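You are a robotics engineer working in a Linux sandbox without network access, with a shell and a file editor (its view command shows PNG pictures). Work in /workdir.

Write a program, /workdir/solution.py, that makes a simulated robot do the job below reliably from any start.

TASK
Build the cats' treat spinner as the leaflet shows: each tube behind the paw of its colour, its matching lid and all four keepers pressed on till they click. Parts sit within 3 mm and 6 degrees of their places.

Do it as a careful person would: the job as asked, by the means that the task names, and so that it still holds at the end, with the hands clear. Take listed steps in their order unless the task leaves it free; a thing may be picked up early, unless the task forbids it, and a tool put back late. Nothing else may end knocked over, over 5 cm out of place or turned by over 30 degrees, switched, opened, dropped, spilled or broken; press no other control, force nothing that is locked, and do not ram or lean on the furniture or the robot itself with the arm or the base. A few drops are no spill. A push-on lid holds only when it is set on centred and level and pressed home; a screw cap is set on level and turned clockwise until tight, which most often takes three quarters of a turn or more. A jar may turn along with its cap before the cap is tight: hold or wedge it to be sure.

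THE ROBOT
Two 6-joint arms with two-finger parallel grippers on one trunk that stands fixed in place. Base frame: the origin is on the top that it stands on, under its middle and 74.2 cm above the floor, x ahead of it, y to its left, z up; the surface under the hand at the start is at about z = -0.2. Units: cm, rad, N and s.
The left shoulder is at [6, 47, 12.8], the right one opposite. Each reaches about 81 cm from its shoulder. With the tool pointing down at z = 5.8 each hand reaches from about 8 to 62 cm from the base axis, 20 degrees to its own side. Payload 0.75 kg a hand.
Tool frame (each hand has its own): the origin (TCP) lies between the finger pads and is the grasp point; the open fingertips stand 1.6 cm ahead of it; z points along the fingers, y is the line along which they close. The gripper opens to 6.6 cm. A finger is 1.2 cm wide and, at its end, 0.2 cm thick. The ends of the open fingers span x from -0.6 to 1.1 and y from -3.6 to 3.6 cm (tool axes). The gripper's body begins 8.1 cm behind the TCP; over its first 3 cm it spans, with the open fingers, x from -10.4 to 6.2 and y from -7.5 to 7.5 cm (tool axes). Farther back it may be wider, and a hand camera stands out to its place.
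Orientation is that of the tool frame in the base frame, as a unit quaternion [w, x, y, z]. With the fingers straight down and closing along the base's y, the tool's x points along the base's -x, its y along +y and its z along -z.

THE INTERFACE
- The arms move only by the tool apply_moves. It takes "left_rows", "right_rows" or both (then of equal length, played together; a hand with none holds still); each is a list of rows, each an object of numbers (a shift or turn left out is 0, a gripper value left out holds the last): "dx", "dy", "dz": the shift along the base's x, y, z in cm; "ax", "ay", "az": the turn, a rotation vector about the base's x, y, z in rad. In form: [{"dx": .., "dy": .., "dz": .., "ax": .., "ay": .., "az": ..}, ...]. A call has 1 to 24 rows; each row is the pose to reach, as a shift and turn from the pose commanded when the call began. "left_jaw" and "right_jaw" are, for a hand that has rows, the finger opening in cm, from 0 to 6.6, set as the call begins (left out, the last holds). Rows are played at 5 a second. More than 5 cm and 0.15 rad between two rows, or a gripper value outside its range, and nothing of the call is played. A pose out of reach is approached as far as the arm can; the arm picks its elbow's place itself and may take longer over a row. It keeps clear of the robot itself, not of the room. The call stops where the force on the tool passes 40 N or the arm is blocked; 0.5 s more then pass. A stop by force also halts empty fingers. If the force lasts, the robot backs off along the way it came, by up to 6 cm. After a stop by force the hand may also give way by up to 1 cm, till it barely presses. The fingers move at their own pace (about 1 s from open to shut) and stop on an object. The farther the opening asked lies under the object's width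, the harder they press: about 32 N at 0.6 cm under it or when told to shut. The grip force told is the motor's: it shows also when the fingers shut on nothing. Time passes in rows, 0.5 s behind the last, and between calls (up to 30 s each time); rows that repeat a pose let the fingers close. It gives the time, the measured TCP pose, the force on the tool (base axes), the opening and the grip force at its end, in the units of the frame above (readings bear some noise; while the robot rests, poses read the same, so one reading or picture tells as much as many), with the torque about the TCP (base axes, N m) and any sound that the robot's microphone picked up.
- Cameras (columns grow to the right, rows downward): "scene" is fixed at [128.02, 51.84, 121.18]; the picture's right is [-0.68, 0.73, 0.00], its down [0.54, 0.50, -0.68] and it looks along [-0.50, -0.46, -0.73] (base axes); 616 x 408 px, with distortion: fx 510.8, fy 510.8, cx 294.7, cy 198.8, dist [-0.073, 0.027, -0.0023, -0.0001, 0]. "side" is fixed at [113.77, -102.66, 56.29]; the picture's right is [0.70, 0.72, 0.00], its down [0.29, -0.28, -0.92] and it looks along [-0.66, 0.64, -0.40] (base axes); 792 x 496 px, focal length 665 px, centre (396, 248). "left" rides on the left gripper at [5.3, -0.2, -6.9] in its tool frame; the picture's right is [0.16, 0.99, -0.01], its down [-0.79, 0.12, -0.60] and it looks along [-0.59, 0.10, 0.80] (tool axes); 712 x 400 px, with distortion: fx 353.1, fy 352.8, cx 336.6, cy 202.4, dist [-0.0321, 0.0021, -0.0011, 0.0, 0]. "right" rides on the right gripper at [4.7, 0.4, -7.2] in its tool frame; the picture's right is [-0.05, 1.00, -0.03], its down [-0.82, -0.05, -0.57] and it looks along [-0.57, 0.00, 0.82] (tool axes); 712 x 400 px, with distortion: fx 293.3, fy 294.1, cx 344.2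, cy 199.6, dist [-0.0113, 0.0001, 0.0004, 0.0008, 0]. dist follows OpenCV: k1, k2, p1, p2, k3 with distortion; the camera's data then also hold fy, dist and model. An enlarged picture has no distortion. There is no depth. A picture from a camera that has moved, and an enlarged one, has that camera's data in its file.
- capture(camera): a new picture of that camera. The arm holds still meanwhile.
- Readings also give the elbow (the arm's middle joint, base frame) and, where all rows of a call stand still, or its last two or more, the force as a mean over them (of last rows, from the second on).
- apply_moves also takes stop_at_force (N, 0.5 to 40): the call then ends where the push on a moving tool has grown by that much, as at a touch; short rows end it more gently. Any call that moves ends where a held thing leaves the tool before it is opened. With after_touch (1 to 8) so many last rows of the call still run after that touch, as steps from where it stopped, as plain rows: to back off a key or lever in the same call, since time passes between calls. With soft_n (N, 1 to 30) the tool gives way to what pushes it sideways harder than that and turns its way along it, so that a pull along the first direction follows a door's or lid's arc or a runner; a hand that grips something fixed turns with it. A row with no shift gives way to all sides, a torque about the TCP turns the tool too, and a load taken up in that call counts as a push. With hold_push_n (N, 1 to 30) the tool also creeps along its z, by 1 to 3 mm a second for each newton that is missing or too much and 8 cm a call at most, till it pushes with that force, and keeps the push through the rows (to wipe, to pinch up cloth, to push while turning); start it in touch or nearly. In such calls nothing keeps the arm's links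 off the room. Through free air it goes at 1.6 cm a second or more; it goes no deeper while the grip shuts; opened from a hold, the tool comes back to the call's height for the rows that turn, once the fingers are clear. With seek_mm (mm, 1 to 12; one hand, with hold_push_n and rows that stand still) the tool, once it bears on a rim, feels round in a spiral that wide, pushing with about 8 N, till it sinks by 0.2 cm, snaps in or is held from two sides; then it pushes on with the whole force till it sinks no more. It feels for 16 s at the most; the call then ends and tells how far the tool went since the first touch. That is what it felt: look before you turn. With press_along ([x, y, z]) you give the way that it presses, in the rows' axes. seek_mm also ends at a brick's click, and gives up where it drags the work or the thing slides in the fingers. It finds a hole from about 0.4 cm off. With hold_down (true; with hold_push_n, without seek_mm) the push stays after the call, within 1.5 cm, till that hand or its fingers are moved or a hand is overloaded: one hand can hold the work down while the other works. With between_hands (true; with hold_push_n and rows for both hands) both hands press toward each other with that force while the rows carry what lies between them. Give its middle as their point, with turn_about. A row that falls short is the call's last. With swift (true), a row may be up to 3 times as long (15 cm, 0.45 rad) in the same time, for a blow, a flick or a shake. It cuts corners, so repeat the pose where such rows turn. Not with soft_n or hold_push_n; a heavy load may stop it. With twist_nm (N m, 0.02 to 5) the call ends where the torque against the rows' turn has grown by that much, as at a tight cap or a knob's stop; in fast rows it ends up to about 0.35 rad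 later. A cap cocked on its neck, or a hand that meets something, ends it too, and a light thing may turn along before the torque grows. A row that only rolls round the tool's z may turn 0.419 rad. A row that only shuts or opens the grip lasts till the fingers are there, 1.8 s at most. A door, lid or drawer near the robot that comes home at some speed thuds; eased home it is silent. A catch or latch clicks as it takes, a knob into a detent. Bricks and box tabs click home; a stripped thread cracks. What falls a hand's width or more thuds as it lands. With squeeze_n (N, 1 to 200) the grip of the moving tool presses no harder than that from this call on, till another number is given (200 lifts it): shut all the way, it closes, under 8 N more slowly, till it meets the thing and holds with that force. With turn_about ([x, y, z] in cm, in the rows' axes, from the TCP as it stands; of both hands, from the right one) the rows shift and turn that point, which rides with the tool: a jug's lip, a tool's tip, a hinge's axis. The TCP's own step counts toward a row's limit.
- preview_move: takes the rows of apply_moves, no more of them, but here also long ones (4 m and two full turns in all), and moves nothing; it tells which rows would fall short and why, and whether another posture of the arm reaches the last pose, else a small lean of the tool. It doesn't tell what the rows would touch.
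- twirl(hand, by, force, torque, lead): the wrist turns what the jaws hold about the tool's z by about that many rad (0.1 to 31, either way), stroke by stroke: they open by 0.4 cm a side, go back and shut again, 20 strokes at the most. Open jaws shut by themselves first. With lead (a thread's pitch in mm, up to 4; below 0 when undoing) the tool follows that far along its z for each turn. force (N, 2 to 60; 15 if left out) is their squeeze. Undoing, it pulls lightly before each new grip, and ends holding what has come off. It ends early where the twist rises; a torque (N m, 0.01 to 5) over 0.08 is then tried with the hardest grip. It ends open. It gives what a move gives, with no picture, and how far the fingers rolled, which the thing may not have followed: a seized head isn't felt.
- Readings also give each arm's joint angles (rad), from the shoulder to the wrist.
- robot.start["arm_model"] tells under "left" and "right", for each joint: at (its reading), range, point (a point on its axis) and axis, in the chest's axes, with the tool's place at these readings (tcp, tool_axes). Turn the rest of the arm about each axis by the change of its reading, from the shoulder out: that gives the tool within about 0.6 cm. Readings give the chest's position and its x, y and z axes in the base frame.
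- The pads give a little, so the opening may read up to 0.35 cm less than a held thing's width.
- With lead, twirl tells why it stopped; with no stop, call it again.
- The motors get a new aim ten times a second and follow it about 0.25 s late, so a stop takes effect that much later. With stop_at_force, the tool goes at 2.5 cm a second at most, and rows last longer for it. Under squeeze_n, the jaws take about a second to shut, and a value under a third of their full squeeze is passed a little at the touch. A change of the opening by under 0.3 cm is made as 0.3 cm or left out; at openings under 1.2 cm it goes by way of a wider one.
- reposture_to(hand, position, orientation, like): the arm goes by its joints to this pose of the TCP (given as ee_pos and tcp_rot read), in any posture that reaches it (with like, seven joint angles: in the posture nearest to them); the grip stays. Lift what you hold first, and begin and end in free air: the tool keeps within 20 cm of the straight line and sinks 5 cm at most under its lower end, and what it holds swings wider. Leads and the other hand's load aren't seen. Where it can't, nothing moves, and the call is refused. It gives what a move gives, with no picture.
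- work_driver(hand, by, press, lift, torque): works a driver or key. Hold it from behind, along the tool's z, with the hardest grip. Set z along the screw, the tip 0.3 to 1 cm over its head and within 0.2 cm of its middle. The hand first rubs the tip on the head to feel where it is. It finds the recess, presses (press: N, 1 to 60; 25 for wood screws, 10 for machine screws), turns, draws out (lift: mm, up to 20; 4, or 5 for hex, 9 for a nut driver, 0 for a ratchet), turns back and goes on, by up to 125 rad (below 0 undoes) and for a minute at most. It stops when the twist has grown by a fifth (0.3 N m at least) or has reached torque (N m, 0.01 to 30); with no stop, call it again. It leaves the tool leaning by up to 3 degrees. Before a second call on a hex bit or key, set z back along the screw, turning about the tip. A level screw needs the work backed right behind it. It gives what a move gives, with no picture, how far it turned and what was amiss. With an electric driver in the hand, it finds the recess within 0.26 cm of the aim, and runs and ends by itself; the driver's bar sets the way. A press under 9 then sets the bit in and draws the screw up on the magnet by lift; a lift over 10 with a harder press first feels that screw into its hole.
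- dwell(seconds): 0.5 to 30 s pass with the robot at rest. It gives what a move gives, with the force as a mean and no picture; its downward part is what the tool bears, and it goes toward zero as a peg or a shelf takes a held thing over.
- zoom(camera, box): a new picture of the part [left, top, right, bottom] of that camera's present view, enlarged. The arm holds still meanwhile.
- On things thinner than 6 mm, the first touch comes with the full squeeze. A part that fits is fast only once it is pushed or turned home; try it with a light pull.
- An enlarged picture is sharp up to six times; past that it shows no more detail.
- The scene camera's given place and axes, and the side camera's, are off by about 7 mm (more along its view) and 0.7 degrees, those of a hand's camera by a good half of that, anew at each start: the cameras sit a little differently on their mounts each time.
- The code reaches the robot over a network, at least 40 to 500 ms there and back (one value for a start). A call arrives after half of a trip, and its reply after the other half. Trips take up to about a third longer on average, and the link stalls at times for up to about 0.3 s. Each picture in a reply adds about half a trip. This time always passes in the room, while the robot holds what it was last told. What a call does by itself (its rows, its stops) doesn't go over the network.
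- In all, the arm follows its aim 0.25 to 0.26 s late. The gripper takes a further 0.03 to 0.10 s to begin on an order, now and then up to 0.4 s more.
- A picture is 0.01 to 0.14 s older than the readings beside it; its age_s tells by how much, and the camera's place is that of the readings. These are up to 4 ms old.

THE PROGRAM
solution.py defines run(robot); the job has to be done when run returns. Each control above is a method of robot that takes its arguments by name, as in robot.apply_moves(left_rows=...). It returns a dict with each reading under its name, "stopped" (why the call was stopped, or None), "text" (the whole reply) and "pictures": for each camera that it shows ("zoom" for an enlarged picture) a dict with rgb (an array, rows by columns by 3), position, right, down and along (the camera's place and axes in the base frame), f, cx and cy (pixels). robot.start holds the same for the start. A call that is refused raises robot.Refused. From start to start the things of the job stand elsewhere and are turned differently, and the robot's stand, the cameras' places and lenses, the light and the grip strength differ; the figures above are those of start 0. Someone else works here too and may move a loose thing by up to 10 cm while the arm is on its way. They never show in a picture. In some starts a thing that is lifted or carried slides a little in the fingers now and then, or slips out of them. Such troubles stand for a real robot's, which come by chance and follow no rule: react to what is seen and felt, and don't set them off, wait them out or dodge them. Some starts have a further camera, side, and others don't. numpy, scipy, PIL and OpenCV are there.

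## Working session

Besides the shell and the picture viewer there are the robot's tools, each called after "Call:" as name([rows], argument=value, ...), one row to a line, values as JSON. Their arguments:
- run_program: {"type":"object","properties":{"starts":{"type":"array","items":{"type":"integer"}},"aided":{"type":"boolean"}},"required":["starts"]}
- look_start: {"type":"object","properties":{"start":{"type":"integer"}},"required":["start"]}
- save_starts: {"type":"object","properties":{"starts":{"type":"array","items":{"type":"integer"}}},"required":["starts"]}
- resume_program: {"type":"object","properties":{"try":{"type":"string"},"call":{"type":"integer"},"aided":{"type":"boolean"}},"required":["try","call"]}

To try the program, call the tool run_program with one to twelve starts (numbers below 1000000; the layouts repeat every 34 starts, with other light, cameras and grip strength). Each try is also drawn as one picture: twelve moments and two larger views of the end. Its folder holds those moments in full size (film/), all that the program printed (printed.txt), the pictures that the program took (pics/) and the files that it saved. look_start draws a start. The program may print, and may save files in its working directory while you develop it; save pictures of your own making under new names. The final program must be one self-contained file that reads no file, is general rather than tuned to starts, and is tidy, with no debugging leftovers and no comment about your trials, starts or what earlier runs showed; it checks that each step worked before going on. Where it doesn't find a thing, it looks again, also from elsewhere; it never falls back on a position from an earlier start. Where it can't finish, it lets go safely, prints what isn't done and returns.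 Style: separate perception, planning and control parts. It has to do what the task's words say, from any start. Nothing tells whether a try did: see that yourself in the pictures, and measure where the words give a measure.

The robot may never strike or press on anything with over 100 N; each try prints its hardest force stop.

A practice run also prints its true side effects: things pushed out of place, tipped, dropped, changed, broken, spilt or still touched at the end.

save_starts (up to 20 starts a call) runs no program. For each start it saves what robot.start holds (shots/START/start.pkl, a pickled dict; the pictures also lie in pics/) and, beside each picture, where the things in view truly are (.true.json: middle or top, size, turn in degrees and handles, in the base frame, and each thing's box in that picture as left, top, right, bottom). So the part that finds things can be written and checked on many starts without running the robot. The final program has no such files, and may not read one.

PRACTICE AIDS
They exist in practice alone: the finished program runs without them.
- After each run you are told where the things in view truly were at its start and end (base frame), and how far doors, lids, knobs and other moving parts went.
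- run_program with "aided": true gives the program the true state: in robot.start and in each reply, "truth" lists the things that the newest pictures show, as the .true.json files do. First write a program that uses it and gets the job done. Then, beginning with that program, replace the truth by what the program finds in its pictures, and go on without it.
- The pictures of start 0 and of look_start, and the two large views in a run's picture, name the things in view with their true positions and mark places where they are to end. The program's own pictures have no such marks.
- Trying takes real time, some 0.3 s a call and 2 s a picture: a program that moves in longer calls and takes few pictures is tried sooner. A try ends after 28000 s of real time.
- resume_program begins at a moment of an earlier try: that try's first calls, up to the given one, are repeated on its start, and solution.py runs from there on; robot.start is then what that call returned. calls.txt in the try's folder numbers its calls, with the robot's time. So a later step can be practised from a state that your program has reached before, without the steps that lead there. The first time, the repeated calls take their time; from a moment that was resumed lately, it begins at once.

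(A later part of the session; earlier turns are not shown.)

```bash
cd /workdir; cat src/30_vision* src/35_robot*
```

```text
# ======================================================================================
# Perception: pictures, edges, searching and fitting
# ======================================================================================

def hue_saturation_value(rgb):
    hsv = cv2.cvtColor(np.asarray(rgb, np.float32).reshape(1, -1, 3) / 255, cv2.COLOR_RGB2HSV)
    return np.moveaxis(hsv.reshape(np.shape(rgb)), -1, 0)


def tone_match(rgb, tone):
    """How well colours fit a tone, from 0 to 1."""
    hue, saturation, value = hue_saturation_value(rgb)
    if tone == "any":
        return np.ones_like(hue)
    if tone == "dark":
        return ramp(saturation * value, 0.16, 0.09) * ramp(value, 0.75, 0.55)
    if tone == "pale":
        return ramp(saturation, 0.4, 0.22) * ramp(value, 0.15, 0.3)
    middle, width, least = HUES[tone]
    return (ramp(np.abs(wrap(hue - middle, 360)), width + 7, width)
            * ramp(saturation, least - 0.15, least))


class View:
    """A picture without distortion, its camera's frame and the robot's bodies that block it."""

    def __init__(self, picture, frame, blinds):
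        self.frame, self.blinds = frame, blinds
        self.focal = np.array([picture["f"], picture.get("fy", picture["f"])])
        self.middle = np.array([picture["cx"], picture["cy"]]) - 0.5
        self.rgb = cv2.GaussianBlur(picture["rgb"].astype(np.float32), (0, 0), 0.9)
        self.extent = np.array(self.rgb.shape[1::-1])
        light = np.log(self.rgb + 50)
        self.slopes = [cv2.Scharr(light, -1, 1 - k, k, scale=1 / 32) for k in (0, 1)]
        self.grain = float(np.median(length(self.slopes[0][::3, ::3])))
        self.maps = {}

    @property
    def world(self):
        return self.frame.world

    def project(self, points):
        seen = carry(inverse(self.world), points)
        depth = seen[..., 2]
        return self.middle + self.focal * seen[..., :2] / np.maximum(depth, 0.5)[..., None], depth

    def shows(self, points, border=3):
        pixels, depth = self.project(points)
        inside = np.all((pixels > border) & (pixels < self.extent - 1 - border), axis=-1)
        return inside & (depth > 2)

    def colours(self, points):
        return sample(self.rgb, self.project(points)[0][None])[0]

    def strength(self, across, along):
        """From the colour slopes across and along a line, how much of an edge it is (0 to 1)."""
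        edge = np.maximum(length(across) - 1.5 * length(along), 0) ** 2
        return edge / (edge + (0.01 + 2 * self.grain) ** 2)

    def edge_map(self, direction, reach):
        """Where there is an edge with this normal, in twelfths of pi, within reach pixels."""
        if direction not in self.maps:
            c, s = np.float32([np.cos(direction * np.pi / 12), np.sin(direction * np.pi / 12)])
            dx, dy = self.slopes
            self.maps[direction] = self.strength(c * dx + s * dy, c * dy - s * dx)
        if (direction, reach) not in self.maps:
            disc = cv2.getStructuringElement(cv2.MORPH_ELLIPSE, (reach | 1, reach | 1))
            spread = cv2.GaussianBlur(cv2.dilate(self.maps[direction], disc), (0, 0), 0.4 * reach)
            self.maps[direction, reach] = spread - 0.5 * cv2.blur(spread, (8 * reach + 9,) * 2)
        return self.maps[direction, reach]

    def tone_map(self, tone):
        if tone not in self.maps:
            self.maps[tone] = (0.1 + 0.9 * tone_match(self.rgb, tone)).astype(np.float32)
        return self.maps[tone]


def sample(image, pixels):
    return cv2.remap(image, pixels.astype(np.float32), None, cv2.INTER_LINEAR,
                     borderMode=cv2.BORDER_REPLICATE)


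class Trace:
    """The pieces of a body's edges that a view should show, and what it shows near them."""

    def __init__(self, view, body, screens, clip=True):
        self.view, self.body = view, body
        camera, world, pieces = view.world, body.world, body.shape.pieces
        points = carry(world, body.size * pieces[:, :3])
        along, first, second = (pieces[:, k:k + 3] @ world[:3, :3].T for k in (3, 6, 9))
        radius, size = body.size * pieces[:, 12], body.size * pieces[:, 13]
        to_eye = camera[:3, 3] - points
        square = to_eye - along * dots(to_eye, along)[:, None]
        facing = np.array([dots(first, unit(square)), dots(second, unit(square))])
        crease = facing.min(axis=0) > 0
        side = np.cross(along, unit(square))
        side *= np.where(dots(side, first + second) < 0, -1, 1)[:, None]
        near = np.minimum(radius / length(square), 0.9)[:, None]
        graze = side * np.sqrt(1 - near ** 2) + unit(square) * near
        points = points + radius[:, None] * np.where(crease[:, None], unit(first + second), graze)
        keep = np.where(crease, (radius < 0.12) & (facing.min(axis=0) > 0.12),
                        facing.max(axis=0) > 0.05) & (length(square) > 0.25 * length(to_eye))
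        if clip:
            keep &= view.shows(points)
        for screen in [*screens, *view.blinds]:
            if keep.any():
                keep[keep] = ~screen.hides(points[keep], camera[:3, 3])
        self.index = np.flatnonzero(keep)
        self.points, self.crease, self.side = points[keep], crease[keep], side[keep]
        self.tones = pieces[keep, 15].astype(int)
        self.pixels, depth = view.project(self.points)
        run = view.project(self.points + 0.01 * along[keep])[0] - self.pixels
        out = view.project(self.points + 0.01 * self.side)[0] - self.pixels
        self.along = unit(run)
        self.normal = self.along[:, ::-1] * (1, -1)
        self.normal *= np.where(dots(self.normal, out) < 0, -1, 1)[:, None]
        self.span = 100 * length(run) * size[keep]
        self.zoom = view.focal[0] / depth
        self.weight = pieces[keep, 14] * np.where(self.crease, 0.6, 1) * ramp(self.span, 0, 2)
        self.noise = np.hypot(0.5, self.zoom * (0.015 + 0.5 * self.crease * radius[keep]))
        slope = np.c_[self.normal * view.focal, -dots(self.normal, self.pixels - view.middle)]
        self.slope = slope @ camera[:3, :3].T / depth[:, None]

    def __len__(self):
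        return len(self.points)

    def jacobian(self, frame):
        """How the pieces move across their edges, in pixels, as the frame is nudged."""
        sign = (frame in self.body.lineage()) - (frame in self.view.frame.lineage())
        if not sign and frame is not self.body:
            return np.zeros((len(self), 7))
        world = frame.world
        lever = self.points - world[:3, 3]
        return np.c_[sign * self.slope @ world[:3, :3],
                     sign * np.cross(lever, self.slope) @ world[:3, :3],
                     (frame is self.body) * dots(lever, self.slope)]

    def scan(self, reach):
        """Finds the edges across each piece: their strengths and offsets, pixel by pixel."""
        view, steps = self.view, np.arange(-reach - 3, reach + 4)
        lines = self.pixels[:, None] + steps[:, None] * self.normal[:, None]
        stride = (np.clip(self.span, 3, 16)[:, None] * self.along)[:, None]
        taps = [lines + share * stride for share in (-0.4, -0.2, 0, 0.2, 0.4)]
        dx, dy = (np.mean([sample(slope, tap) for tap in taps], axis=0) for slope in view.slopes)
        nx, ny = self.normal.T[:, :, None, None]
        height = length(nx * dx + ny * dy)
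        before, here, after = height[:, 2:-4], height[:, 3:-3], height[:, 4:-2]
        peak = (here > before) & (here >= after)
        vertex = 0.5 * (before - after) / np.minimum(before + after - 2 * here, -1e-9)
        self.offsets = steps[3:-3] + np.where(peak, vertex, 0)
        strongest = cv2.dilate(height, np.ones((1, 7)))[:, 3:-3]
        strength = view.strength(nx * dx + ny * dy, nx * dy - ny * dx)[:, 3:-3]
        self.peaks = peak * strength * ramp(here / (strongest + 1e-9), 0.15, 0.6)
        colours = sample(view.rgb, lines)
        for tone in np.unique(self.tones):
            rows = self.tones == tone
            match = tone_match(colours[rows], TONES[tone])
            self.peaks[rows] *= 0.1 + 0.9 * match[:, :-6]
        self.reach = reach
        return self

    def support(self):
        """For each piece, how well an edge of the picture lies on it (0 to 1)."""
        return np.max(self.peaks * np.exp(-(self.offsets / (3 * self.noise[:, None])) ** 2), axis=1)


def trace_all(views, bodies, screens):
    traces = (Trace(view, body, screens) for view in views for body in bodies)
    return [trace for trace in traces if len(trace)]


def support(views, body, screens):
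    """The share of a body's visible edges that the views bear out, and their summed weight."""
    traces = [trace.scan(6) for trace in trace_all(views, [body], screens)]
    seen = sum(trace.weight.sum() for trace in traces)
    return sum(trace.weight @ trace.support() for trace in traces) / max(seen, 1e-6), seen


def align(views, bodies, screens, frame, tries=1500):
    """Searches at random, within what is believed of a frame, for where its edges match."""
    traces = [trace for trace in trace_all(views, bodies, screens) if trace.jacobian(frame).any()]
    if not traces:
        return
    root, start = np.linalg.cholesky(frame.cov), frame.offset()
    jacobian = np.vstack([trace.jacobian(frame) for trace in traces])
    spread = length(jacobian @ root)
    reach = int(np.clip(3.5 * spread.max(), 6, 150))
    peaks = np.vstack([trace.scan(reach).peaks for trace in traces])
    weight = np.concatenate([trace.weight for trace in traces])
    groups = np.repeat(np.arange(len(traces)), [len(trace) for trace in traces])
    chosen = slice(None, None, 1 + len(peaks) // 500)
    peaks, weight, groups, jacobian, spread = (
        values[chosen] for values in (peaks, weight, groups, jacobian, spread))
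    weight *= min(1, 60 / weight.sum())
    random = np.random.default_rng(0)
    swarm = np.r_[[np.linalg.solve(root, start)], 1.2 * random.standard_normal((2 * tries, 7))]
    rows = np.arange(len(peaks)) * peaks.shape[1]
    for heat in (0.35, 0.25, 0.17, 0.11, 0.07, 0.04):
        merit = np.zeros(peaks.shape, np.float32)
        for group in np.unique(groups):
            blur = max(1.2, 0.8 * heat * np.median(spread[groups == group]))
            near = gaussian_filter1d(peaks[groups == group], blur, mode="constant") * 2.5 * blur
            merit[groups == group] = np.log(0.2 + np.minimum(near, 1))
        moves = ((swarm @ root.T - start) @ jacobian.T + reach + 0.5).astype(int)
        scores = merit.ravel()[rows + np.clip(moves, 0, 2 * reach)] @ weight
        best = swarm[np.argsort(0.5 * dots(swarm, swarm) - scores)[:tries // 40]]
        brood = np.repeat(best, 40, axis=0)
        scatter = heat * random.uniform(0.2, 1.5, (len(brood), 1))
        swarm = np.r_[best, brood + scatter * random.standard_normal(brood.shape)]
    frame.nudge(root @ best[0] - start)


def refine(views, bodies, screens, frames, widths=(4.0, 2.0, 1.2)):
    """Adjusts the frames together, by robust least squares, so that the edges meet."""
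    prior = np.zeros((7 * len(frames),) * 2)
    for k, frame in enumerate(frames):
        prior[7 * k:7 * k + 7, 7 * k:7 * k + 7] = np.linalg.inv(frame.cov)
    stiffness = prior
    for width in widths:
        traces = [trace.scan(int(4 * width + 2)) for trace in trace_all(views, bodies, screens)]
        if not traces:
            break
        jacobian = np.vstack([np.hstack([t.jacobian(frame) for frame in frames]) for t in traces])
        peaks, offsets, noise, weight = (
            np.concatenate([getattr(trace, name) for trace in traces])
            for name in ("peaks", "offsets", "noise", "weight"))
        start = np.concatenate([frame.offset() for frame in frames])
        step, rows = np.zeros(len(start)), np.arange(len(peaks))
        for narrowing in (1.3, 1.0, 0.8, 0.7):
            miss = (offsets - (jacobian @ step)[:, None]) / (width * narrowing * noise[:, None])
            pull = peaks / (1 + 0.5 * miss ** 2) ** 2
            best = pull.argmax(axis=1)
            weighted = jacobian.T * (0.3 * weight * pull[rows, best] / noise ** 2)
            stiffness = prior + weighted @ jacobian
            step = np.linalg.solve(stiffness, weighted @ offsets[rows, best] - prior @ start)
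        for frame, part in zip(frames, step.reshape(-1, 7)):
            frame.nudge(part)
    cov = np.linalg.inv(stiffness)
    for k, frame in enumerate(frames):
        frame.fitted_cov = cov[7 * k:7 * k + 7, 7 * k:7 * k + 7]


def sweep(views, body, poses, reach, step, count):
    """Slides a body in each of the poses over a level square; gives the best (score, pose)."""
    cells = 2 * int(reach / step) + 1
    level = body.parent.world[:3, :3]
    across = step * level[:, :2]
    corner = -(cells // 2) * across.sum(axis=1)
    flags = cv2.INTER_NEAREST | cv2.WARP_INVERSE_MAP
    scores = np.zeros((len(poses), cells, cells), np.float32)
    for score, local in zip(scores, poses):
        body.local, total = local, 1e-6
        for view in views:
            trace, camera = Trace(view, body, [body], clip=False), view.world
            lens = np.c_[np.r_[np.diag(view.focal), [[0, 0]]], np.r_[view.middle, 1]]
            lens = lens @ camera[:3, :3].T
            slack = max(2, round(1.2 * step * view.focal[0] / view.project(body.place)[1]))
            directions = np.round(heading(trace.normal.T) * 12 / np.pi).astype(int) % 12
            for k in range(0, len(trace), 1 + len(trace) // 70):
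                on_edge = trace.points[k] + corner - camera[:3, 3]
                within = on_edge - trace.side[k] * (1.5 + 0.6 * slack) / trace.zoom[k]
                edge, tone = (
                    cv2.warpPerspective(image, lens @ np.c_[across, point], (cells, cells),
                                        flags=flags)
                    for image, point in ((view.edge_map(directions[k], slack), on_edge),
                                         (view.tone_map(TONES[trace.tones[k]]), within)))
                score += trace.weight[k] * edge * tone
                total += trace.weight[k]
        score /= total
    best = scores.max(axis=0)
    rows, columns = np.nonzero(best >= cv2.dilate(best, np.ones((5, 5))))
    found = []
    for k in np.argsort(-best[rows, columns])[:count]:
        row, column = rows[k], columns[k]
        shift = step * np.array([column - cells // 2, row - cells // 2, 0])
        found.append((best[row, column], shifted(poses[scores[:, row, column].argmax()], shift)))
    return found
# ======================================================================================
# Perception: the robot's cameras and hands
# ======================================================================================

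def camera_pose(picture):
    axes = np.c_[picture["right"], picture["down"], picture["along"]]
    return pose(picture["position"], Rotation.from_matrix(axes).as_matrix())


class Camera(Frame):
    def __init__(self, robot, name, parent=None):
        self.robot, self.name, self.data = robot, name, robot.start["pictures"][name]
        super().__init__(camera_pose(self.data), parent)

    def view(self, points=None, blinds=()):
        """Takes a picture, enlarged as far as it still holds the points."""
        extent = np.array(self.data["rgb"].shape[1::-1], float)
        box = np.r_[0, 0, extent]
        if points is not None:
            seen = carry(inverse(self.world), points)
            rays = seen[:, :2] / np.maximum(seen[:, 2:], 1)
            rays *= 1 + self.data.get("dist", [0])[0] * np.minimum(dots(rays, rays), 0.6)[:, None]
            pixels = np.clip(self.data["f"] * rays + (self.data["cx"], self.data["cy"]), 0, extent)
            low, high = pixels.min(axis=0), pixels.max(axis=0)
            half = extent / 2 * max(*(high - low) / extent, 1 / 6)
            middle = np.clip((low + high) / 2, half, extent - half)
            box = np.r_[middle - half, middle + half]
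        reply = self.robot.zoom(camera=self.name, box=box.round(1).tolist())
        return View(reply["pictures"]["zoom"], self, blinds)


class PoseErrors:
    """Learns, as a Gaussian process over postures, how far a tool lies from its reading."""

    JOINT_OFFSETS = np.repeat((0.007, 0.04), 3)
    STAND_OFFSETS = np.repeat((1.0, 0.008), 3)
    MOUNT_OFFSETS = np.repeat((0.2, 0.004), 3)
    SCALE_ERROR = 0.008
    DRIFT = np.diag([0.08] * 3 + [0.003] * 3) ** 2
    JITTER = np.diag([0.04] * 3 + [0.002] * 3) ** 2

    def __init__(self, side):
        self.side, self.seen, self.errors = side, np.zeros((0, 6)), np.zeros(0)
        self.bases, self.kernel = np.zeros((0, 19)), np.zeros((0, 0))
        self.inverse_kernel = self.kernel
        self.offsets, self.stand, self.mount = np.zeros(6), pose(), pose()

    def relate(self, joints):
        """The posture's basis, and its error's covariance with itself and with those seen."""
        tool = tool_pose(self.side, joints)
        place, axes = tool[:3, 3], tool[:3, :3]
        stand = np.eye(6)
        stand[:3, 3:] = np.cross(np.eye(3), place - WORK_CENTRE).T
        basis = np.c_[joint_rates(self.side, joints, place) * self.JOINT_OFFSETS,
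                      stand * self.STAND_OFFSETS, np.kron(np.eye(2), axes) * self.MOUNT_OFFSETS,
                      np.r_[place - WORK_CENTRE, 0, 0, 0] * self.SCALE_ERROR]
        nearness = np.exp(-(length(self.seen - joints) / 0.4) ** 2)
        return (basis, basis @ basis.T + self.DRIFT + self.JITTER,
                basis @ self.bases.T + np.kron(nearness, self.DRIFT).reshape(6, -1))

    def expect(self, joints):
        _, own, shared = self.relate(joints)
        gain = shared @ self.inverse_kernel
        return gain @ self.errors, own - gain @ shared.T

    def learn(self, joints, error, cov):
        basis, own, shared = self.relate(joints)
        self.seen, self.errors = np.r_[self.seen, [joints]], np.r_[self.errors, error]
        self.bases = np.r_[self.bases, basis]
        self.kernel = np.block([[self.kernel, shared.T], [shared, own + cov]])
        self.inverse_kernel = np.linalg.inv(self.kernel)
        joint, stand, mount = (self.inverse_kernel @ self.errors @ self.bases)[:18].reshape(3, 6)
        self.offsets = joint * self.JOINT_OFFSETS
        self.stand = pose(WORK_CENTRE) @ from_twist(stand * self.STAND_OFFSETS) @ pose(-WORK_CENTRE)
        self.mount = from_twist(mount * self.MOUNT_OFFSETS)

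    def tools(self, postures):
        """The true tool poses at many joint readings, by the steady part of the errors."""
        return self.stand @ tool_pose(self.side, postures + self.offsets) @ self.mount

    def postures(self, tools):
        """The joint readings for many true tool poses, by the steady part of the errors."""
        return (solve_joints(self.side, inverse(self.stand) @ tools @ inverse(self.mount))
                - self.offsets)


class Hand:
    """What is known of one arm: its readings, its true pose and what it holds."""

    def __init__(self, robot, side):
        self.side, self.errors, self.tool, self.held = side, PoseErrors(side), Frame(), None
        self.grip = Frame(pose(PAD), self.tool)
        self.fingers = [Body("finger", finger_shape(sign), parent=self.tool, margin=0.1)
                        for sign in (1, -1)]
        self.links = {k: Body("link", shape) for k, shape in LINK_SHAPES.items()}
        self.read(robot.start)
        self.camera = Camera(robot, side, self.tool)
        self.camera.believe(inverse(self.reading) @ self.camera.local, 0.3, 0.005)
        self.palm = Body("palm", palm_shape(self.camera.local), parent=self.tool)

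    @property
    def bodies(self):
        return [*self.fingers, self.palm, *self.links.values()]

    def read(self, reply):
        place, rotation, self.width = (
            reply[f"{self.side}_{name}"] for name in ("ee_pos", "tcp_rot", "grip_width"))
        self.reading = pose(place, Rotation.from_quat(np.roll(rotation, -1)).as_matrix())
        self.joints = solve_joints(self.side, self.reading)
        for finger, sign in zip(self.fingers, (1, -1)):
            finger.local = pose(sign * self.width / 2 * Y)
        frames = link_poses(self.side, self.joints)
        for k, link in self.links.items():
            link.local = frames[k]
        self.predict()

    def predict(self):
        error, cov = self.errors.expect(self.joints)
        self.tool.believe(moved(self.reading, error), 0, 0)
        axes = np.kron(np.eye(2), self.tool.local[:3, :3])
        self.tool.cov[:6, :6] = axes.T @ cov @ axes

    def learn(self):
        """Takes the tool's pose, as just fitted to the pictures, into the model of errors."""
        axes = np.kron(np.eye(2), self.tool.local[:3, :3])
        self.errors.learn(self.joints, difference(self.reading, self.tool.local),
                          2 * axes @ self.tool.fitted_cov[:6, :6] @ axes.T)

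    def frozen(self):
        """A copy that stays as the hand is now, so that its pose can be fitted later."""
        twin = copy.copy(self)
        twin.tool, twin.camera, *twin.fingers = map(copy.copy, [self.tool, self.camera, *self.fingers])
        for frame in [twin.camera, *twin.fingers]:
            frame.parent = twin.tool
        return twin

    def joints_for(self, tool):
        """The joint readings at which the tool truly has this pose."""
        joints = self.errors.postures(tool)
        for _ in range(2):
            joints = solve_joints(self.side, moved(tool, -self.errors.expect(joints)[0]))
        return joints

    def fit_camera(self):
        """Finds how the camera sits on its bracket from where it sees the fingers."""
        views = [self.camera.view()]
        align(views, self.fingers, [], self.camera)
        refine(views, self.fingers, [], [self.camera], (6.0, 3.0, 1.5))
        self.camera.mean, self.camera.cov = self.camera.local, self.camera.fitted_cov
        self.palm.shape = palm_shape(self.camera.local)
```

```bash
cd /workdir; cat src/40_scene*
```

```text
# ======================================================================================
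# Perception: the scene
# ======================================================================================

class Trouble(Exception):
    """A step did not work out."""


def square(centre, reach, heights=(0,)):
    return np.array([(centre[0] + x, centre[1] + y, z)
                     for x in (-reach, reach) for y in (-reach, reach) for z in heights])


def disc(centre, reach, heights=(0,)):
    return np.array([np.r_[centre[:2], z] + reach * turn(Z * k * np.pi / 6)[0]
                     for k in range(12) for z in heights])


def spun(local, centre, span=360, step=10):
    """A pose, turned about the vertical in steps of degrees and put over a point."""
    return [pose((*centre[:2], 0), turn(Z * angle * DEG)) @ local
            for angle in np.arange(-span / 2, span / 2, step)]


class Scene:
    """Where everything is, as far as the pictures have shown it."""

    def __init__(self, robot):
        self.hands = {side: Hand(robot, side) for side in SHOULDERS}
        self.cameras = [Camera(robot, name) for name in ("scene", "side")
                        if name in robot.start["pictures"]]
        self.table = Frame()
        self.table.believe(pose(-0.4 * Z), 0.5 * Z, 0)
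        for camera in self.cameras:
            camera.believe(camera.local, 0.8, 0.011)
        self.things, self.board, self.trays = [], None, {}

    def of_kind(self, *kinds):
        return [thing for thing in self.things if thing.kind in kinds]

    @property
    def holder(self):
        return next((hand for hand in self.hands.values() if hand.held), None)

    @property
    def limbs(self):
        return [body for hand in self.hands.values() for body in hand.bodies]

    @property
    def landmarks(self):
        """The things that stand still and whose shapes are known exactly."""
        return [thing for thing in self.of_kind("board", "tray", *RESTS)
                if self.table in thing.lineage()]

    def far_views(self, points):
        return [camera.view(points, self.limbs) for camera in self.cameras]

    def floor(self, place):
        """How high over the table a part would lie at this place."""
        for thing in self.of_kind("board", "tray"):
            if np.all(np.abs(thing.own(place)[:2]) < thing.shape.high[:2]):
                return thing.size * (BOARD_TOP if thing is self.board else TRAY_FLOOR)
        return 0.0

    def look(self, hand, points, loose):
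        """Fits the loose things, the hand and what it holds to new pictures of a place."""
        far, close = self.far_views(points), [hand.camera.view(blinds=self.limbs)]
        marks, held = self.landmarks, [hand.held] if hand.held else []
        frames = [*loose, hand.grip, hand.tool, *self.cameras]
        needed = [body for body in loose + held if body.kind != "tray"]

        def fit():
            for frame in loose:
                align(far, [b for b in marks if frame in b.lineage()], self.things, frame, 600)
            align(close, marks, self.things, hand.tool)
            align(far + close, held, self.things, hand.grip, 1000)
            refine(far + close, marks + held, self.things, frames, (5.0, 2.5, 1.2))
            return np.array([support(far + close, body, self.things)[0] for body in needed])

        shares = fit()
        if np.any(shares < 0.72):
            narrow = [(frame.local, frame.fitted_cov) for frame in frames]
            for frame in [*loose, hand.grip]:
                frame.local, frame.cov = frame.mean, 12 * frame.cov
            wide = fit()
            if wide.sum() > shares.sum() + 0.1:
                DEV.note('  WIDE', shares, wide)
                shares = wide
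            else:
                for frame, kept in zip(frames, narrow):
                    frame.local, frame.fitted_cov = kept
        found, weights = np.transpose([support(close, body, self.things) for body in marks])
        DEV.looked(self, hand, far + close, loose, found, weights)
        for body, share in zip(needed, shares):
            if share < 0.33:
                raise Trouble(f"the {body.kind} is not seen where it should be")
        if found @ weights > 0.4 * weights.sum() + 5:
            hand.learn()


class Surveyor:
    """Finds the things of a scene, at first and whenever some have gone astray."""

    def __init__(self, scene):
        self.scene, self.views, self.glances = scene, [], []

    def merit(self, views, body):
        """How well the views bear a body out; what little is seen of it counts for less."""
        share, seen = support(views, body, self.scene.things + [body])
        return share * seen / (seen + 8)

    def fit(self, views, body, tries=600):
        screens = self.scene.things + [body]
        align(views, [body], screens, body, tries)
        refine(views, [body], screens, [body])
        return body

    def candidates(self, views, model, poses, reach, step, count, tipping=0.0, sizing=0.0):
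        """Copies of a model, fitted where the views show something like it."""
        found = []
        for _, local in sweep(views, model, poses, reach, step, count):
            trial = Body(model.kind, model.shape, parent=self.scene.table, size=model.size)
            twist = min(0.2, 1.0 / length(model.shape.high[:2]))
            trial.believe(local, (step, step, tipping), (tipping, tipping, twist), sizing)
            found.append(self.fit(views + self.close_views, trial))
        return found

    @property
    def close_views(self):
        return [view for _, view in self.glances]

    def is_free(self, body):
        """Whether a body has its place to itself."""
        others = [thing for thing in self.scene.of_kind("board", *RESTS) if thing is not body]
        return all(thing.distance(body.skin()).min() > -0.25 < body.distance(thing.skin()).min()
                   and length(thing.centre - body.centre) > 1.2 for thing in others)

    def adopt(self, views, candidates, least):
        """Adds the best of the candidates to the scene, if it is good enough."""
        merits = {body: self.merit(views + self.close_views, body) for body in candidates
                  if body not in self.scene.things and self.is_free(body)}
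        best = max(merits, key=merits.get, default=None)
        DEV.note('adopt', candidates and candidates[0].kind, np.sort(list(merits.values()))[::-1][:3], best and best.place)
        if best is None or merits[best] < least:
            return None
        self.scene.things.append(best)
        return best

    def adjust(self):
        """Makes the cameras, the table's height and the things agree with each other."""
        scene, bodies = self.scene, self.scene.landmarks
        for body in bodies:
            if body.kind in RESTS:
                body.size, tipping = scene.board.size, 0.06 if body.kind == "keeper" else 0.004
                body.believe(body.local, (3, 3, 0.06), (tipping, tipping, 0.1))
            else:
                body.believe(body.local, (3, 3, 0.02), 0.1 * Z, 0.03)
        refine(self.views + self.close_views, bodies, scene.things,
               [scene.table, *scene.cameras, *bodies, *(hand.tool for hand, _ in self.glances)])

    def find_board(self, middle):
        """Seeks the board in each fixed camera, then brings the cameras into line on it."""
        scene, found = self.scene, []
        for view, size in itertools.product(scene.far_views(disc(middle, 38)), (0.96, 1.04)):
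            model = Body("board", board_shape(), parent=scene.table, size=size)
            poses = spun(rest(0), middle, step=5)
            found += [(self.merit([view], trial), trial, view.frame)
                      for trial in self.candidates([view], model, poses, 30, 0.6, 3, sizing=0.03)]
        merit, board, best = max(found, key=lambda entry: entry[0])
        if merit < 0.35:
            return False
        self.views = scene.far_views(disc(board.place, 17))
        for camera in scene.cameras:
            if camera is not best:
                camera.believe(camera.mean, 1.2, 0.016)
                align(self.views, [board], [board], camera, 3000)
                camera.cov /= 2
        turned = Body("board", board.shape, board.local @ rest(0, Z, 180), scene.table, board.size)
        scene.board = self.adopt(self.views, [board, turned], 0)
        self.adjust()
        return True

    def find_tray(self, side):
        scene, found = self.scene, []
        middle = scene.board.place + 4 * X + 32 * np.sign(SHOULDERS[side]) * Y
        views = scene.far_views(disc(middle, 32))
        holders = side == "right"
        for size in [scene.board.size] if holders else np.linspace(0.93, 1.07, 6):
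            model = Body("tray", tray_shape(holders), parent=scene.table, size=size)
            poses = spun(rest(0), middle, 360 if holders else 90, 3)
            found += self.candidates(views, model, poses, 20, 0.6, 6 if holders else 2, sizing=0.01)
        scene.trays[side] = self.adopt(views, found, 0.1)
        if not scene.trays[side]:
            raise Trouble(f"the {side} tray is not to be seen")
        return scene.trays[side]

    def find_leaflet(self):
        middle = self.scene.board.place - 20 * X
        views = self.scene.far_views(disc(middle, 40, (0, 25)))
        model = Body("leaflet", leaflet_shape(), parent=self.scene.table)
        poses = spun(rest(0), middle, 90, 4)
        self.adopt(views, self.candidates(views, model, poses, 28, 1.0, 6, sizing=0.04), 0.1)

    def lacking(self, sides=tuple(KIT)):
        """A model for each part of the kit that the scene does not hold."""
        scene = self.scene
        return [model for side in sides for kind, shape, number in KIT[side]
                for model in [Body(kind, shape, parent=scene.table, size=scene.board.size)]
                * (number - sum(part.shape.tone == shape.tone for part in scene.of_kind(kind)))]

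    def find_standing(self, side, views, least):
        """Seeks the lacking parts as they are laid out: standing on their tray."""
        tray, lacking, found = self.scene.trays[side], self.lacking([side]), {}
        for model in lacking:
            if model not in found:
                standing = pose(model.size * RESTS[model.kind][0][:3, 3] + tray.size * TRAY_FLOOR * Z)
                poses = spun(standing, tray.place, 360 / SYMMETRY[model.kind], 15)
                found[model] = self.candidates(
                    views, model, poses, 16, 0.25, 4 if side == "left" else 18,
                    tipping=0.06 if model.kind == "keeper" else 0.01)
            self.adopt(views, found[model], least)

    def tray_views(self, side):
        place = self.scene.trays[side].place
        return self.scene.far_views(np.r_[disc(place, 17), disc(place, 10, (14,))])

    def begin(self):
        """Finds what the fixed cameras show."""
        if not any(self.find_board(WORK_CENTRE + shift * Y) for shift in (0, -25, 25)):
            raise Trouble("the board is not to be seen")
        for side in KIT:
            self.find_tray(side)
            views = self.tray_views(side)
            self.views += views
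            self.adjust()
            self.find_standing(side, views, 0.3)
            self.adjust()
        self.find_leaflet()

    def glance(self, hand):
        """Adds what a hand's camera shows from where it is."""
        twin = hand.frozen()
        view = twin.camera.view(blinds=twin.fingers)
        for tries in (5000, 1500):
            align([view], self.scene.landmarks, self.scene.things, twin.tool, tries)
        refine([view], self.scene.landmarks, self.scene.things, [twin.tool])
        self.glances.append((twin, view))

    def complete(self):
        """Checks and sharpens the survey with the glances, and fixes the cameras' poses."""
        scene = self.scene
        self.adjust()
        for part in scene.of_kind(*RESTS):
            share, seen = support(self.close_views, part, scene.things)
            if self.merit(self.views + self.close_views, part) < 0.4 or (share < 0.4 and seen > 10):
                DEV.note('WEED', part.kind, part.place, share, seen)
                scene.things.remove(part)
        for side in KIT:
            if self.lacking([side]):
                self.find_standing(side, self.tray_views(side), 0.38)
        self.adjust()
        DEV.drawn(scene, self.views + self.close_views, 'survey')
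        for camera in scene.cameras:
            camera.believe(camera.local, 0.05, 0.0004)
        for hand, view in self.glances:
            shares, weights = np.transpose([support([view], b, scene.things) for b in scene.landmarks])
            DEV.note('glance', hand.side, shares @ weights / weights.sum(), weights.sum(), hand.tool.offset()[:6] * [1, 1, 1, 57, 57, 57])
            if shares @ weights > 0.4 * weights.sum() + 5:
                hand.learn()
        paws = self.read_paws()
        self.views, self.glances = [], []
        return paws

    def read_paws(self):
        """The paws' colours along the board, told apart by how much redder than green they are."""
        board, redness = self.scene.board, np.zeros(3)
        spots = np.array(list(itertools.product(*[np.linspace(-1.2, 1.2, 9)] * 2, [BOARD_TOP])))
        stickers = carry(board.world, board.size * np.array(
            [spots + ((k - 1) * PITCH, PAW_ROW, 0) for k in range(3)]))
        for view in self.views + self.close_views:
            points, eye = stickers.reshape(-1, 3), view.world[:3, 3]
            hidden = np.any([body.hides(points, eye) for body in self.scene.things], axis=0)
            if view in self.close_views:
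                hidden |= np.any([body.hides(points, eye) for body in view.blinds], axis=0)
            shown = (view.shows(points) & ~hidden).reshape(3, -1)
            tint = (view.colours(points) @ (1, -1, 0)).reshape(3, -1)
            redness += np.sum(shown * (tint - np.median(tint[shown] if shown.any() else 0)), axis=1)
        DEV.note('paws', redness)
        return [("teal", "yellow", "orange")[rank] for rank in redness.argsort().argsort()]
```

```bash
cd /workdir; cat src/50_plan*
```

```text
# ======================================================================================
# Planning
# ======================================================================================

STAND_OFF = 5.0
TILTS = np.array([0, 12, 24, 33, 42, 50, 60, 75, 90]) * DEG
DEPTHS = {"upright": BOARD_TOP - SOCKET_FLOOR, "tube": SLOT_DEPTH + 0.3, "keeper": TONGUE_SIZE[2],
          "lid": LID_DEPTH}
PRESSED = ("keeper", "lid")
LIFTS = {kind: depth + 2 for kind, depth in DEPTHS.items()}


@dataclass(eq=False)
class Seat:
    """A place for a part: on the board, or on the part in another seat."""
    kind: str
    tone: str
    offset: np.ndarray
    base: "Seat" = None
    part: Body = None
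    clicked: bool = False

    @property
    def done(self):
        return self.part is not None and (self.clicked or self.kind not in PRESSED)

    def frame(self, board):
        return Frame(pose(board.size * self.offset), self.base.part if self.base else board)

    def on_board(self, board):
        return pose(board.size * (self.offset + (self.base.offset if self.base else 0)))


def leaflet_seats(board, paws):
    """All seats in the leaflet's order; each row is filled from its far end."""
    axle = SOCKET_FLOOR + UPRIGHT_SIZE[2] - SLOT_DEPTH + PIN_RADIUS
    uprights = [Seat("upright", "wood", (k - 1.5) * PITCH * X + SOCKET_FLOOR * Z) for k in range(4)]
    tubes = [Seat("tube", colour, (k - 1) * PITCH * X + axle * Z) for k, colour in enumerate(paws)]
    for row in (uprights, tubes):
        row.sort(key=lambda seat: -length(seat.frame(board).place - SHOULDERS["right"]))
    keepers = [Seat("keeper", "dark", UPRIGHT_SIZE[2] * Z, seat) for seat in uprights]
    lids = [Seat("lid", seat.tone, (TUBE_HEIGHT - AXLE_HEIGHT - LID_DEPTH) * Z, seat)
            for seat in tubes]
    return uprights + tubes + keepers + lids


@dataclass
class Grasps:
    """Tool poses in a part's axes, ordered by azimuth, with the widths between the pads."""
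    tools: np.ndarray
    widths: np.ndarray
    costs: np.ndarray


@dataclass
class Transfer:
    """One hand takes a part by a grasp and puts it at a goal."""
    part: Body
    side: str
    grasp: np.ndarray
    width: float
    goal: np.ndarray
    final: bool
    cost: float


def pinches(kind, across):
    """Where fingertips can take a part: width, lowest height, lead past its axis, and cost."""
    if kind == "upright":
        width, lead = (UPRIGHT_SIZE[0], 1.2) if across else (UPRIGHT_SIZE[1], 0.45)
        return [(width, low, lead, 0.1 * low) for low in (3.4, 5, 7, 9, 11)]
    if kind == "tube":
        return [(2 * TUBE_RADIUS, low, 0.8, cost) for low, cost in ((2.1, 0.3), (1.3, 0), (-1, 0.3))]
    if kind == "keeper":
        return [(CAP_SIZE[0], 0.5, 0.35, 0.3) if across else (CAP_SIZE[1], 0.15, 0.35, 0)]
    return [(2 * LID_RADIUS, 0.3, 0.65, 0)]


def slant_cost(tilt):
    return 0.5 * tilt ** 2 + np.minimum(tilt, 1.2) ** 4


def grasps_on(part, palm):
    count, found = 24 if part.kind in ("tube", "lid") else 4, []
    for k, tilt in itertools.product(range(count), TILTS):
        azimuth, sine = 2 * np.pi * k / count, np.sin(tilt)
        for width, low, lead, cost in pinches(part.kind, across=k % 2):
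            tip = turns(Z, azimuth) @ (lead * sine, 0, part.size * low + 0.5 * sine)
            tool = tilted_tool(tip, azimuth, tilt) @ pose(-FINGER_TIP * Z)
            fingers = carry(tool, finger_skin(part.size * width + 0.5)) / part.size
            skin = carry(inverse(tool), part.size * part.shape.skin)
            if palm.distance(skin).min() < 0.8 or part.shape.distance(fingers).min() < 0.15:
                cost = np.inf
            found.append((tool, part.size * width, cost + slant_cost(tilt)))
    return Grasps(*map(np.array, zip(*found)))


def grasps_on_board(board):
    """The board is taken by the wood between two empty sockets."""
    found = []
    for k, azimuth, tilt in itertools.product((-1, 0, 1), (-90 * DEG, 90 * DEG), TILTS[:4]):
        tip = board.size * np.array([k * PITCH, 0, BOARD_TOP]) - 0.9 * Z
        tool = tilted_tool(tip + np.sin(tilt) * np.sign(azimuth) * Y, azimuth, tilt)
        found.append((tool @ pose(-FINGER_TIP * Z), board.size * (PITCH - 1.5), 2 * tilt ** 2 + 0.6 * abs(k)))
    return Grasps(*map(np.array, zip(*found)))


def grasp_in(hand):
    """The grasp that a hand has, in all the turns that leave the part looking the same."""
    count = SYMMETRY[hand.held.kind]
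    tools = [rest(0, Z, 360 * k / count) @ inverse(hand.held.world) @ hand.tool.world
             for k in range(count)]
    return Grasps(np.array(tools), np.full(count, hand.width), np.zeros(count))


def touches_on(part):
    """Fingertips on top of a keeper, or on a lid on either side of its hole."""
    top, opening = part.size * part.shape.high[2], 2.3 if part.kind == "lid" else 0.0
    found = [(tilted_tool((top + 0.5 * np.sin(tilt)) * Z, azimuth, tilt)
              @ pose(-FINGER_TIP * Z), opening, slant_cost(tilt))
             for azimuth, tilt in itertools.product(np.arange(24) * 15 * DEG, TILTS[:6])]
    return Grasps(*map(np.array, zip(*found)))


FINGER_SKIN = np.unique(finger_shape(1).skin, axis=0)


def finger_skin(opening):
    one = FINGER_SKIN + np.multiply.outer(opening / 2, Y)[..., None, :]
    return np.concatenate([one, one * (1, -1, 1)], axis=-2)


def spread(frames, points):
    """Points, carried by each of many frames."""
    return points @ np.swapaxes(frames[:, :3, :3], 1, 2) + frames[:, None, :3, 3]


def crowding(room, least, ample):
    return np.where(room < least, np.inf, 2 * ramp(room, ample, least) ** 2)


def stations_of(tools, kind):
    """Where a tool is as it grips, when it has lifted the part, and as it comes or goes."""
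    return np.array([tools, pose(LIFTS.get(kind, 0) * Z) @ tools, tools @ pose(-STAND_OFF * Z),
                     tools @ pose(-1.5 * Z)])


def strain(postures):
    return crowding(joint_room(postures), 0.04, 0.35) + 0.03 * postures[..., 5] ** 2


def cheapest(transfers):
    return min(transfers, key=lambda transfer: transfer.cost)


class Planner:
    """Chooses grasps, stopovers and routes; it moves nothing."""

    def __init__(self, scene):
        self.scene, self.known_grasps = scene, {}
        self.random = np.random.default_rng(0)

    def grasps(self, part):
        if part.kind not in self.known_grasps:
            self.known_grasps[part.kind] = grasps_on(part, self.scene.hands["right"].palm.shape)
        return self.known_grasps[part.kind]

    def obstacles(self, *but):
        return [thing for thing in self.scene.things
                if thing not in but and self.scene.table in thing.lineage()]

    def clearance(self, points, obstacles, enough=4.0):
        """For each set of points, how near it comes to the table or to an obstacle."""
        flat = points.reshape(-1, 3)
        gaps = np.minimum(flat[:, 2] - self.scene.table.place[2], enough)
        low, high = points.min(axis=1), points.max(axis=1)
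        for thing in obstacles:
            skin = thing.skin()
            least, most = skin.min(axis=0) - enough, skin.max(axis=0) + enough
            sets = np.all((high > least) & (low < most), axis=1)
            near = np.flatnonzero(np.repeat(sets, points.shape[1]))
            near = near[np.all((flat[near] > least) & (flat[near] < most), axis=1)]
            if len(near):
                gaps[near] = np.minimum(gaps[near], thing.distance(flat[near]))
        return gaps.reshape(points.shape[:2]).min(axis=1)

    def link_clearance(self, side, postures, obstacles):
        frames = link_poses(side, postures)
        skins = [spread(frames[k], shape.skin) for k, shape in LINK_SHAPES.items()]
        return self.clearance(np.concatenate(skins, axis=1), obstacles)

    def room(self, hand, postures, load, obstacles):
        """How near the arm, or the points that ride on its tool, come to anything."""
        skins = spread(hand.errors.tools(postures), np.r_[hand.palm.shape.skin, load])
        return np.minimum(self.clearance(skins, obstacles),
                          self.link_clearance(hand.side, postures, obstacles))

    def hand_costs(self, stations, openings, obstacles, live):
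        """How cramped the fingers and the palm are along the stations of the live grasps."""
        costs = np.where(live, 0, np.inf)
        for tools, share in zip(stations, (1, 0.2, 0.2, 0.2)):
            live = np.isfinite(costs)
            fingers = spread(tools[live], finger_skin(openings[live]))
            costs[live] += share * crowding(self.clearance(fingers, obstacles, 1), 0.02, 0.6) / 2
            live = np.isfinite(costs)
            palms = spread(tools[live], self.scene.hands["right"].palm.shape.skin)
            costs[live] += share * crowding(self.clearance(palms, obstacles, 2), 0.4, 2.0)
        return costs

    def grasp_costs(self, part, grasps, place, obstacles, play=0.4):
        """For both hands and each grasp, how awkward it is with the part at this place."""
        stations = stations_of(place @ grasps.tools, part.kind)
        postures = [hand.errors.postures(stations) for hand in self.scene.hands.values()]
        costs = strain(np.array(postures)).max(axis=1) + grasps.costs / 2
        costs += self.hand_costs(stations, grasps.widths + play, obstacles,
                                 np.isfinite(costs).any(axis=0))
        for side, own, joints in zip(SHOULDERS, costs, postures):
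            live = np.isfinite(own)
            room = [self.link_clearance(side, joints[k, live], obstacles) for k in (0, 2)]
            own[live] += crowding(np.minimum(*room), 0.8, 3.0)
        return costs.reshape(2, SYMMETRY[part.kind], -1)

    def transfer(self, part, grasps, taking, putting, goal, final=True):
        """The best transfer, given the grasps' costs at its two ends."""
        costs = taking.min(axis=1) + putting.min(axis=1)
        side, k = np.unravel_index(costs.argmin(), costs.shape)
        take, put = (ends[side, :, k].argmin() * costs.shape[1] + k for ends in (taking, putting))
        return Transfer(part, list(SHOULDERS)[side], grasps.tools[take], grasps.widths[take],
                        goal @ grasps.tools[put] @ inverse(grasps.tools[take]), final, costs[side, k])

    def holds(self, part):
        """The grasps by which a part can be moved from where it is, and their costs."""
        hand = self.scene.holder
        if hand and hand.held is part:
            costs = np.full((2, SYMMETRY[part.kind], 1), np.inf)
            costs[list(SHOULDERS).index(hand.side), 0] = 0
            return grasp_in(hand), costs
        grasps = self.grasps(part)
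        return grasps, self.grasp_costs(part, grasps, part.world, self.obstacles(part), 0.7)

    def stopovers(self, part, count=8):
        """Free level spots among the things on the table: roomy ones near to both arms."""
        scene, obstacles = self.scene, self.obstacles(part)
        hull = ConvexHull(np.vstack([thing.skin()[:, :2] for thing in obstacles])).equations
        spots = np.array(list(itertools.product(range(20, 66), range(-40, 40), [0.0])))
        spots = spots[np.all(spots[:, :2] @ hull[:, :2].T + hull[:, 2] < -2, axis=1)]
        spots[:, 2] = [scene.table.place[2] + scene.floor(spot) for spot in spots]
        spots = spots[spots[:, 2] < scene.table.place[2] + 1]
        costs = np.max([length(spots - shoulder) for shoulder in SHOULDERS.values()], axis=0)
        for radius, cost in ((0.8, np.inf), (2, np.inf), (3.1, np.inf), (3.8, 3), (4.6, 2), (6, 1)):
            ring = spots[:, None] + disc(Z, radius, (0.5, 4, 8))
            costs[self.clearance(ring, obstacles, 1) < 0.4] += cost
        chosen = []
        while len(chosen) < count and np.isfinite(costs.min()):
            chosen.append(spots[costs.argmin()])
            costs[length(spots - chosen[-1]) < 4.5] = np.inf
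        return chosen

    def next_transfer(self, parts, seat):
        """The first leg of the best way to bring one of the parts to a seat, or to put it by."""
        usual, holds = self.grasps(parts[0]), {part: self.holds(part) for part in parts}
        part = min(parts, key=lambda part: holds[part][1].min())
        (grasps, taking), obstacles, legs = holds[part], self.obstacles(part), []
        if seat is not None:
            putting = direct = self.grasp_costs(part, usual, seat, obstacles)
            if grasps is not usual:
                direct = self.grasp_costs(part, grasps, seat, obstacles)
            legs = [self.transfer(each, *holds[each], direct, seat) for each in parts]
            DEV.note('plan', part.kind, 'take', taking.min(axis=(1, 2)), 'put', putting.min(axis=(1, 2)), 'direct', cheapest(legs).cost)
        detour = 1.5 if grasps is usual else 3.0
        if not legs or cheapest(legs).cost > taking.min() + putting.min() + detour:
            standing = pose(part.size * RESTS[part.kind][0][:3, 3])
            for spot in self.stopovers(part):
                for place in spun(shifted(standing, spot[2] * Z), spot, 360 / SYMMETRY[part.kind], 45):
                    there = self.grasp_costs(part, grasps, place, obstacles)
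                    legs.append(self.transfer(part, grasps, taking, there, place, False))
                    if seat is not None and np.isfinite(legs[-1].cost):
                        if grasps is not usual:
                            there = self.grasp_costs(part, usual, place, obstacles)
                        legs[-1].cost += detour + self.transfer(part, usual, there, putting, seat).cost
        if not legs or np.isinf(cheapest(legs).cost):
            raise Trouble(f"no hand can bring the {part.kind} to its place")
        return cheapest(legs)

    def in_place(self, part, grasps):
        """The best of some ways to touch a part where it is."""
        costs = self.grasp_costs(part, grasps, part.world, self.obstacles(part))
        if np.isinf(costs.min()):
            raise Trouble(f"no hand can get at the {part.kind}")
        return self.transfer(part, grasps, costs, costs, part.world)

    def seat_strains(self, places):
        """For many poses of the board, how awkward its keepers and lids would be to put on."""
        board, total = self.scene.board, 0
        shapes = {kind: shape for row in KIT.values() for kind, shape, _ in row}
        built = [Body(seat.kind, shapes[seat.kind], seat.on_board(board), board, board.size)
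                 for seat in leaflet_seats(board, COLOURS)]
        for k, part in enumerate(built):
            if part.kind in PRESSED:
                grasps = self.grasps(part)
                costs = grasps.costs + self.hand_costs(
                    stations_of(part.world @ grasps.tools, part.kind), grasps.widths + 0.4,
                    built[:k], grasps.tools[:, 2, 2] < -0.6) + (grasps.tools[:, 2, 2] > -0.7)
                tools = places[:, None] @ (part.local @ grasps.tools[np.isfinite(costs)])
                detours = {"left": 3} if part.kind == "keeper" else {"right": 0.7}
                total += np.min([
                    (strain(hand.errors.postures(pose(LIFTS[part.kind] * Z) @ tools))
                     + costs[np.isfinite(costs)]).min(axis=1, initial=12) + detours.get(side, 0)
                    for side, hand in self.scene.hands.items()], axis=0) ** 1.5
        return total

    def board_transfer(self, origin):
        """The slide that brings all of the board's seats well within reach, if it needs one."""
        board = self.scene.board
        others, handles = self.obstacles(board), grasps_on_board(board)
        steps = np.array(list(itertools.product(np.arange(-12, 4, 1.5), np.arange(-12, 7, 1.5),
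                                                [0], [0], [0], np.arange(-54, 55, 9) * DEG)))
        ways = np.array([[moved(board.world, share * step) for step in steps] for share in (0, 0.5, 1)])
        rim = board.size * board.shape.pieces[::3, :3] * (1, 1, 0) + 1.2 * Z
        gaps = np.array([self.clearance(spread(way, rim), others, 1.2) for way in ways])
        free = gaps.min(axis=0) >= np.minimum(gaps[0], 1.15)
        places, stays = ways[-1, free], ~steps[free].any(axis=1)
        away = np.array([difference(origin, place) for place in places])
        extent = np.maximum(length(away[:, :3]) / 4.6, np.abs(away[:, 5]) / (28 * DEG))
        hopes = 0.8 * ~stays + 0.4 * extent + 0.8 * (extent > 1) + self.seat_strains(places)
        taking = self.grasp_costs(board, handles, board.world, others)
        best = Transfer(board, "", None, 0, None, False, hopes[stays][0])
        DEV.note('board stays', best.cost)
        for k in np.argsort(hopes):
            if hopes[k] >= best.cost:
                break
            putting = self.grasp_costs(board, handles, places[k], others)
            slide = self.transfer(board, handles, taking, putting, places[k])
            slide.cost = hopes[k] + 0.2 * slide.cost
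            best = cheapest([best, slide])
        DEV.note('board plan', best.cost, best.final and difference(board.world, best.goal)[[0, 1, 5]] * [1, 1, 57])
        return best if best.final else None

    def viewpoint(self, side, place):
        """A posture in which a hand's camera has a place in view, clear of the fingers."""
        hand, azimuth = self.scene.hands[side], heading(place - SHOULDERS[side])
        choices = np.array(list(itertools.product(np.arange(-5, 55, 5) * DEG, (28, 34, 40))))
        sight = turn(-14 * DEG * Y) @ Z
        tools = np.array([tilted_tool(place, azimuth, tilt) @ pose(-hand.camera.local[:3, 3] - far * sight)
                          for tilt, far in choices])
        postures = hand.errors.postures(tools)
        room = self.room(hand, postures, finger_skin(WIDEST), self.obstacles())
        costs = strain(postures) + crowding(room, 3, 4) + choices[:, 0] + 0.03 * np.abs(choices[:, 1] - 34)
        return postures[costs.argmin()] if np.isfinite(costs.min()) else None

    def opening(self, part, tool, width):
        """How far to open round a part: as much room inside the fingers as outside."""
        if part is self.scene.board:
            return min(width + 0.8, WIDEST)
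        openings = np.minimum(width + np.arange(0.6, 2.3, 0.2), WIDEST)
        room = self.clearance(carry(tool, finger_skin(openings)), self.obstacles(part), 1)
        return float(openings[np.minimum((openings - width) / 2, room + 2 * (room > room[0] - 0.01)).argmax()])

    def route(self, hand, end, opening):
        """Postures that lead a hand, with what it holds, to another posture through free air."""
        ends = np.array([hand.joints, end])
        other = next(other for other in self.scene.hands.values() if other is not hand)
        obstacles = self.obstacles() + other.bodies
        load = finger_skin(opening)
        if hand.held:
            load = np.r_[load, carry(inverse(hand.tool.world), hand.held.skin())]

        def toll(first, second):
            """The lengths of straight legs; where room is short they count many times over."""
            spans = length((first - second) * LEVERS)
            postures = np.linspace(first, second, 4 + int(spans.max() / 2.2)).reshape(-1, 6)
            rooms = self.room(hand, postures, load, obstacles)
            away = length(hand.errors.tools(postures)[:, None, :3, 3] - tools[:, :3, 3])
            least = np.minimum((np.minimum(slack, 0.8) + 0.08 * away).min(axis=1) - 0.35, 1.2)
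            weights = np.where(rooms < least, np.inf, 1 + 12 * ramp(rooms, 3.5, 0.5) ** 2)
            return (spans + 0.01) * weights.reshape(-1, spans.size).mean(axis=0)

        def exits(tool, posture):
            shifts = self.random.uniform((-1, -1, 0), (1, 1, 1.5), (40, 3))
            shifts *= np.linspace(2, 20, 40)[:, None]
            straight = np.kron((3, 6, 10, 15), np.c_[Z, -tool[:3, 2]]).T
            vias = hand.errors.postures([shifted(tool, shift) for shift in np.r_[shifts, straight]])
            vias = np.r_[[posture], vias[joint_room(vias) > 0.04]]
            return vias, toll(vias, posture)

        tools, slack = hand.errors.tools(ends), self.room(hand, ends, load, obstacles)
        (outs, out_tolls), (ins, in_tolls) = map(exits, tools, ends)
        hopes = out_tolls[:, None] + in_tolls + length((outs[:, None] - ins) * LEVERS)
        best, way = np.inf, None
        for _ in range(150):
            i, k = np.unravel_index(hopes.argmin(), hopes.shape)
            if hopes[i, k] >= best:
                break
            total = out_tolls[i] + in_tolls[k] + toll(outs[i], ins[k])[0]
            if total < best:
                best, way = total, [outs[i]] * bool(i) + [ins[k]] * bool(k) + [end]
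            hopes[i] += 2
            hopes[:, k] += 2
            hopes[i, k] = np.inf
        if way is None:
            raise Trouble("there is no free way for the arm")
        DEV.note('  route', _, len(way), slack, best)
        return way
```

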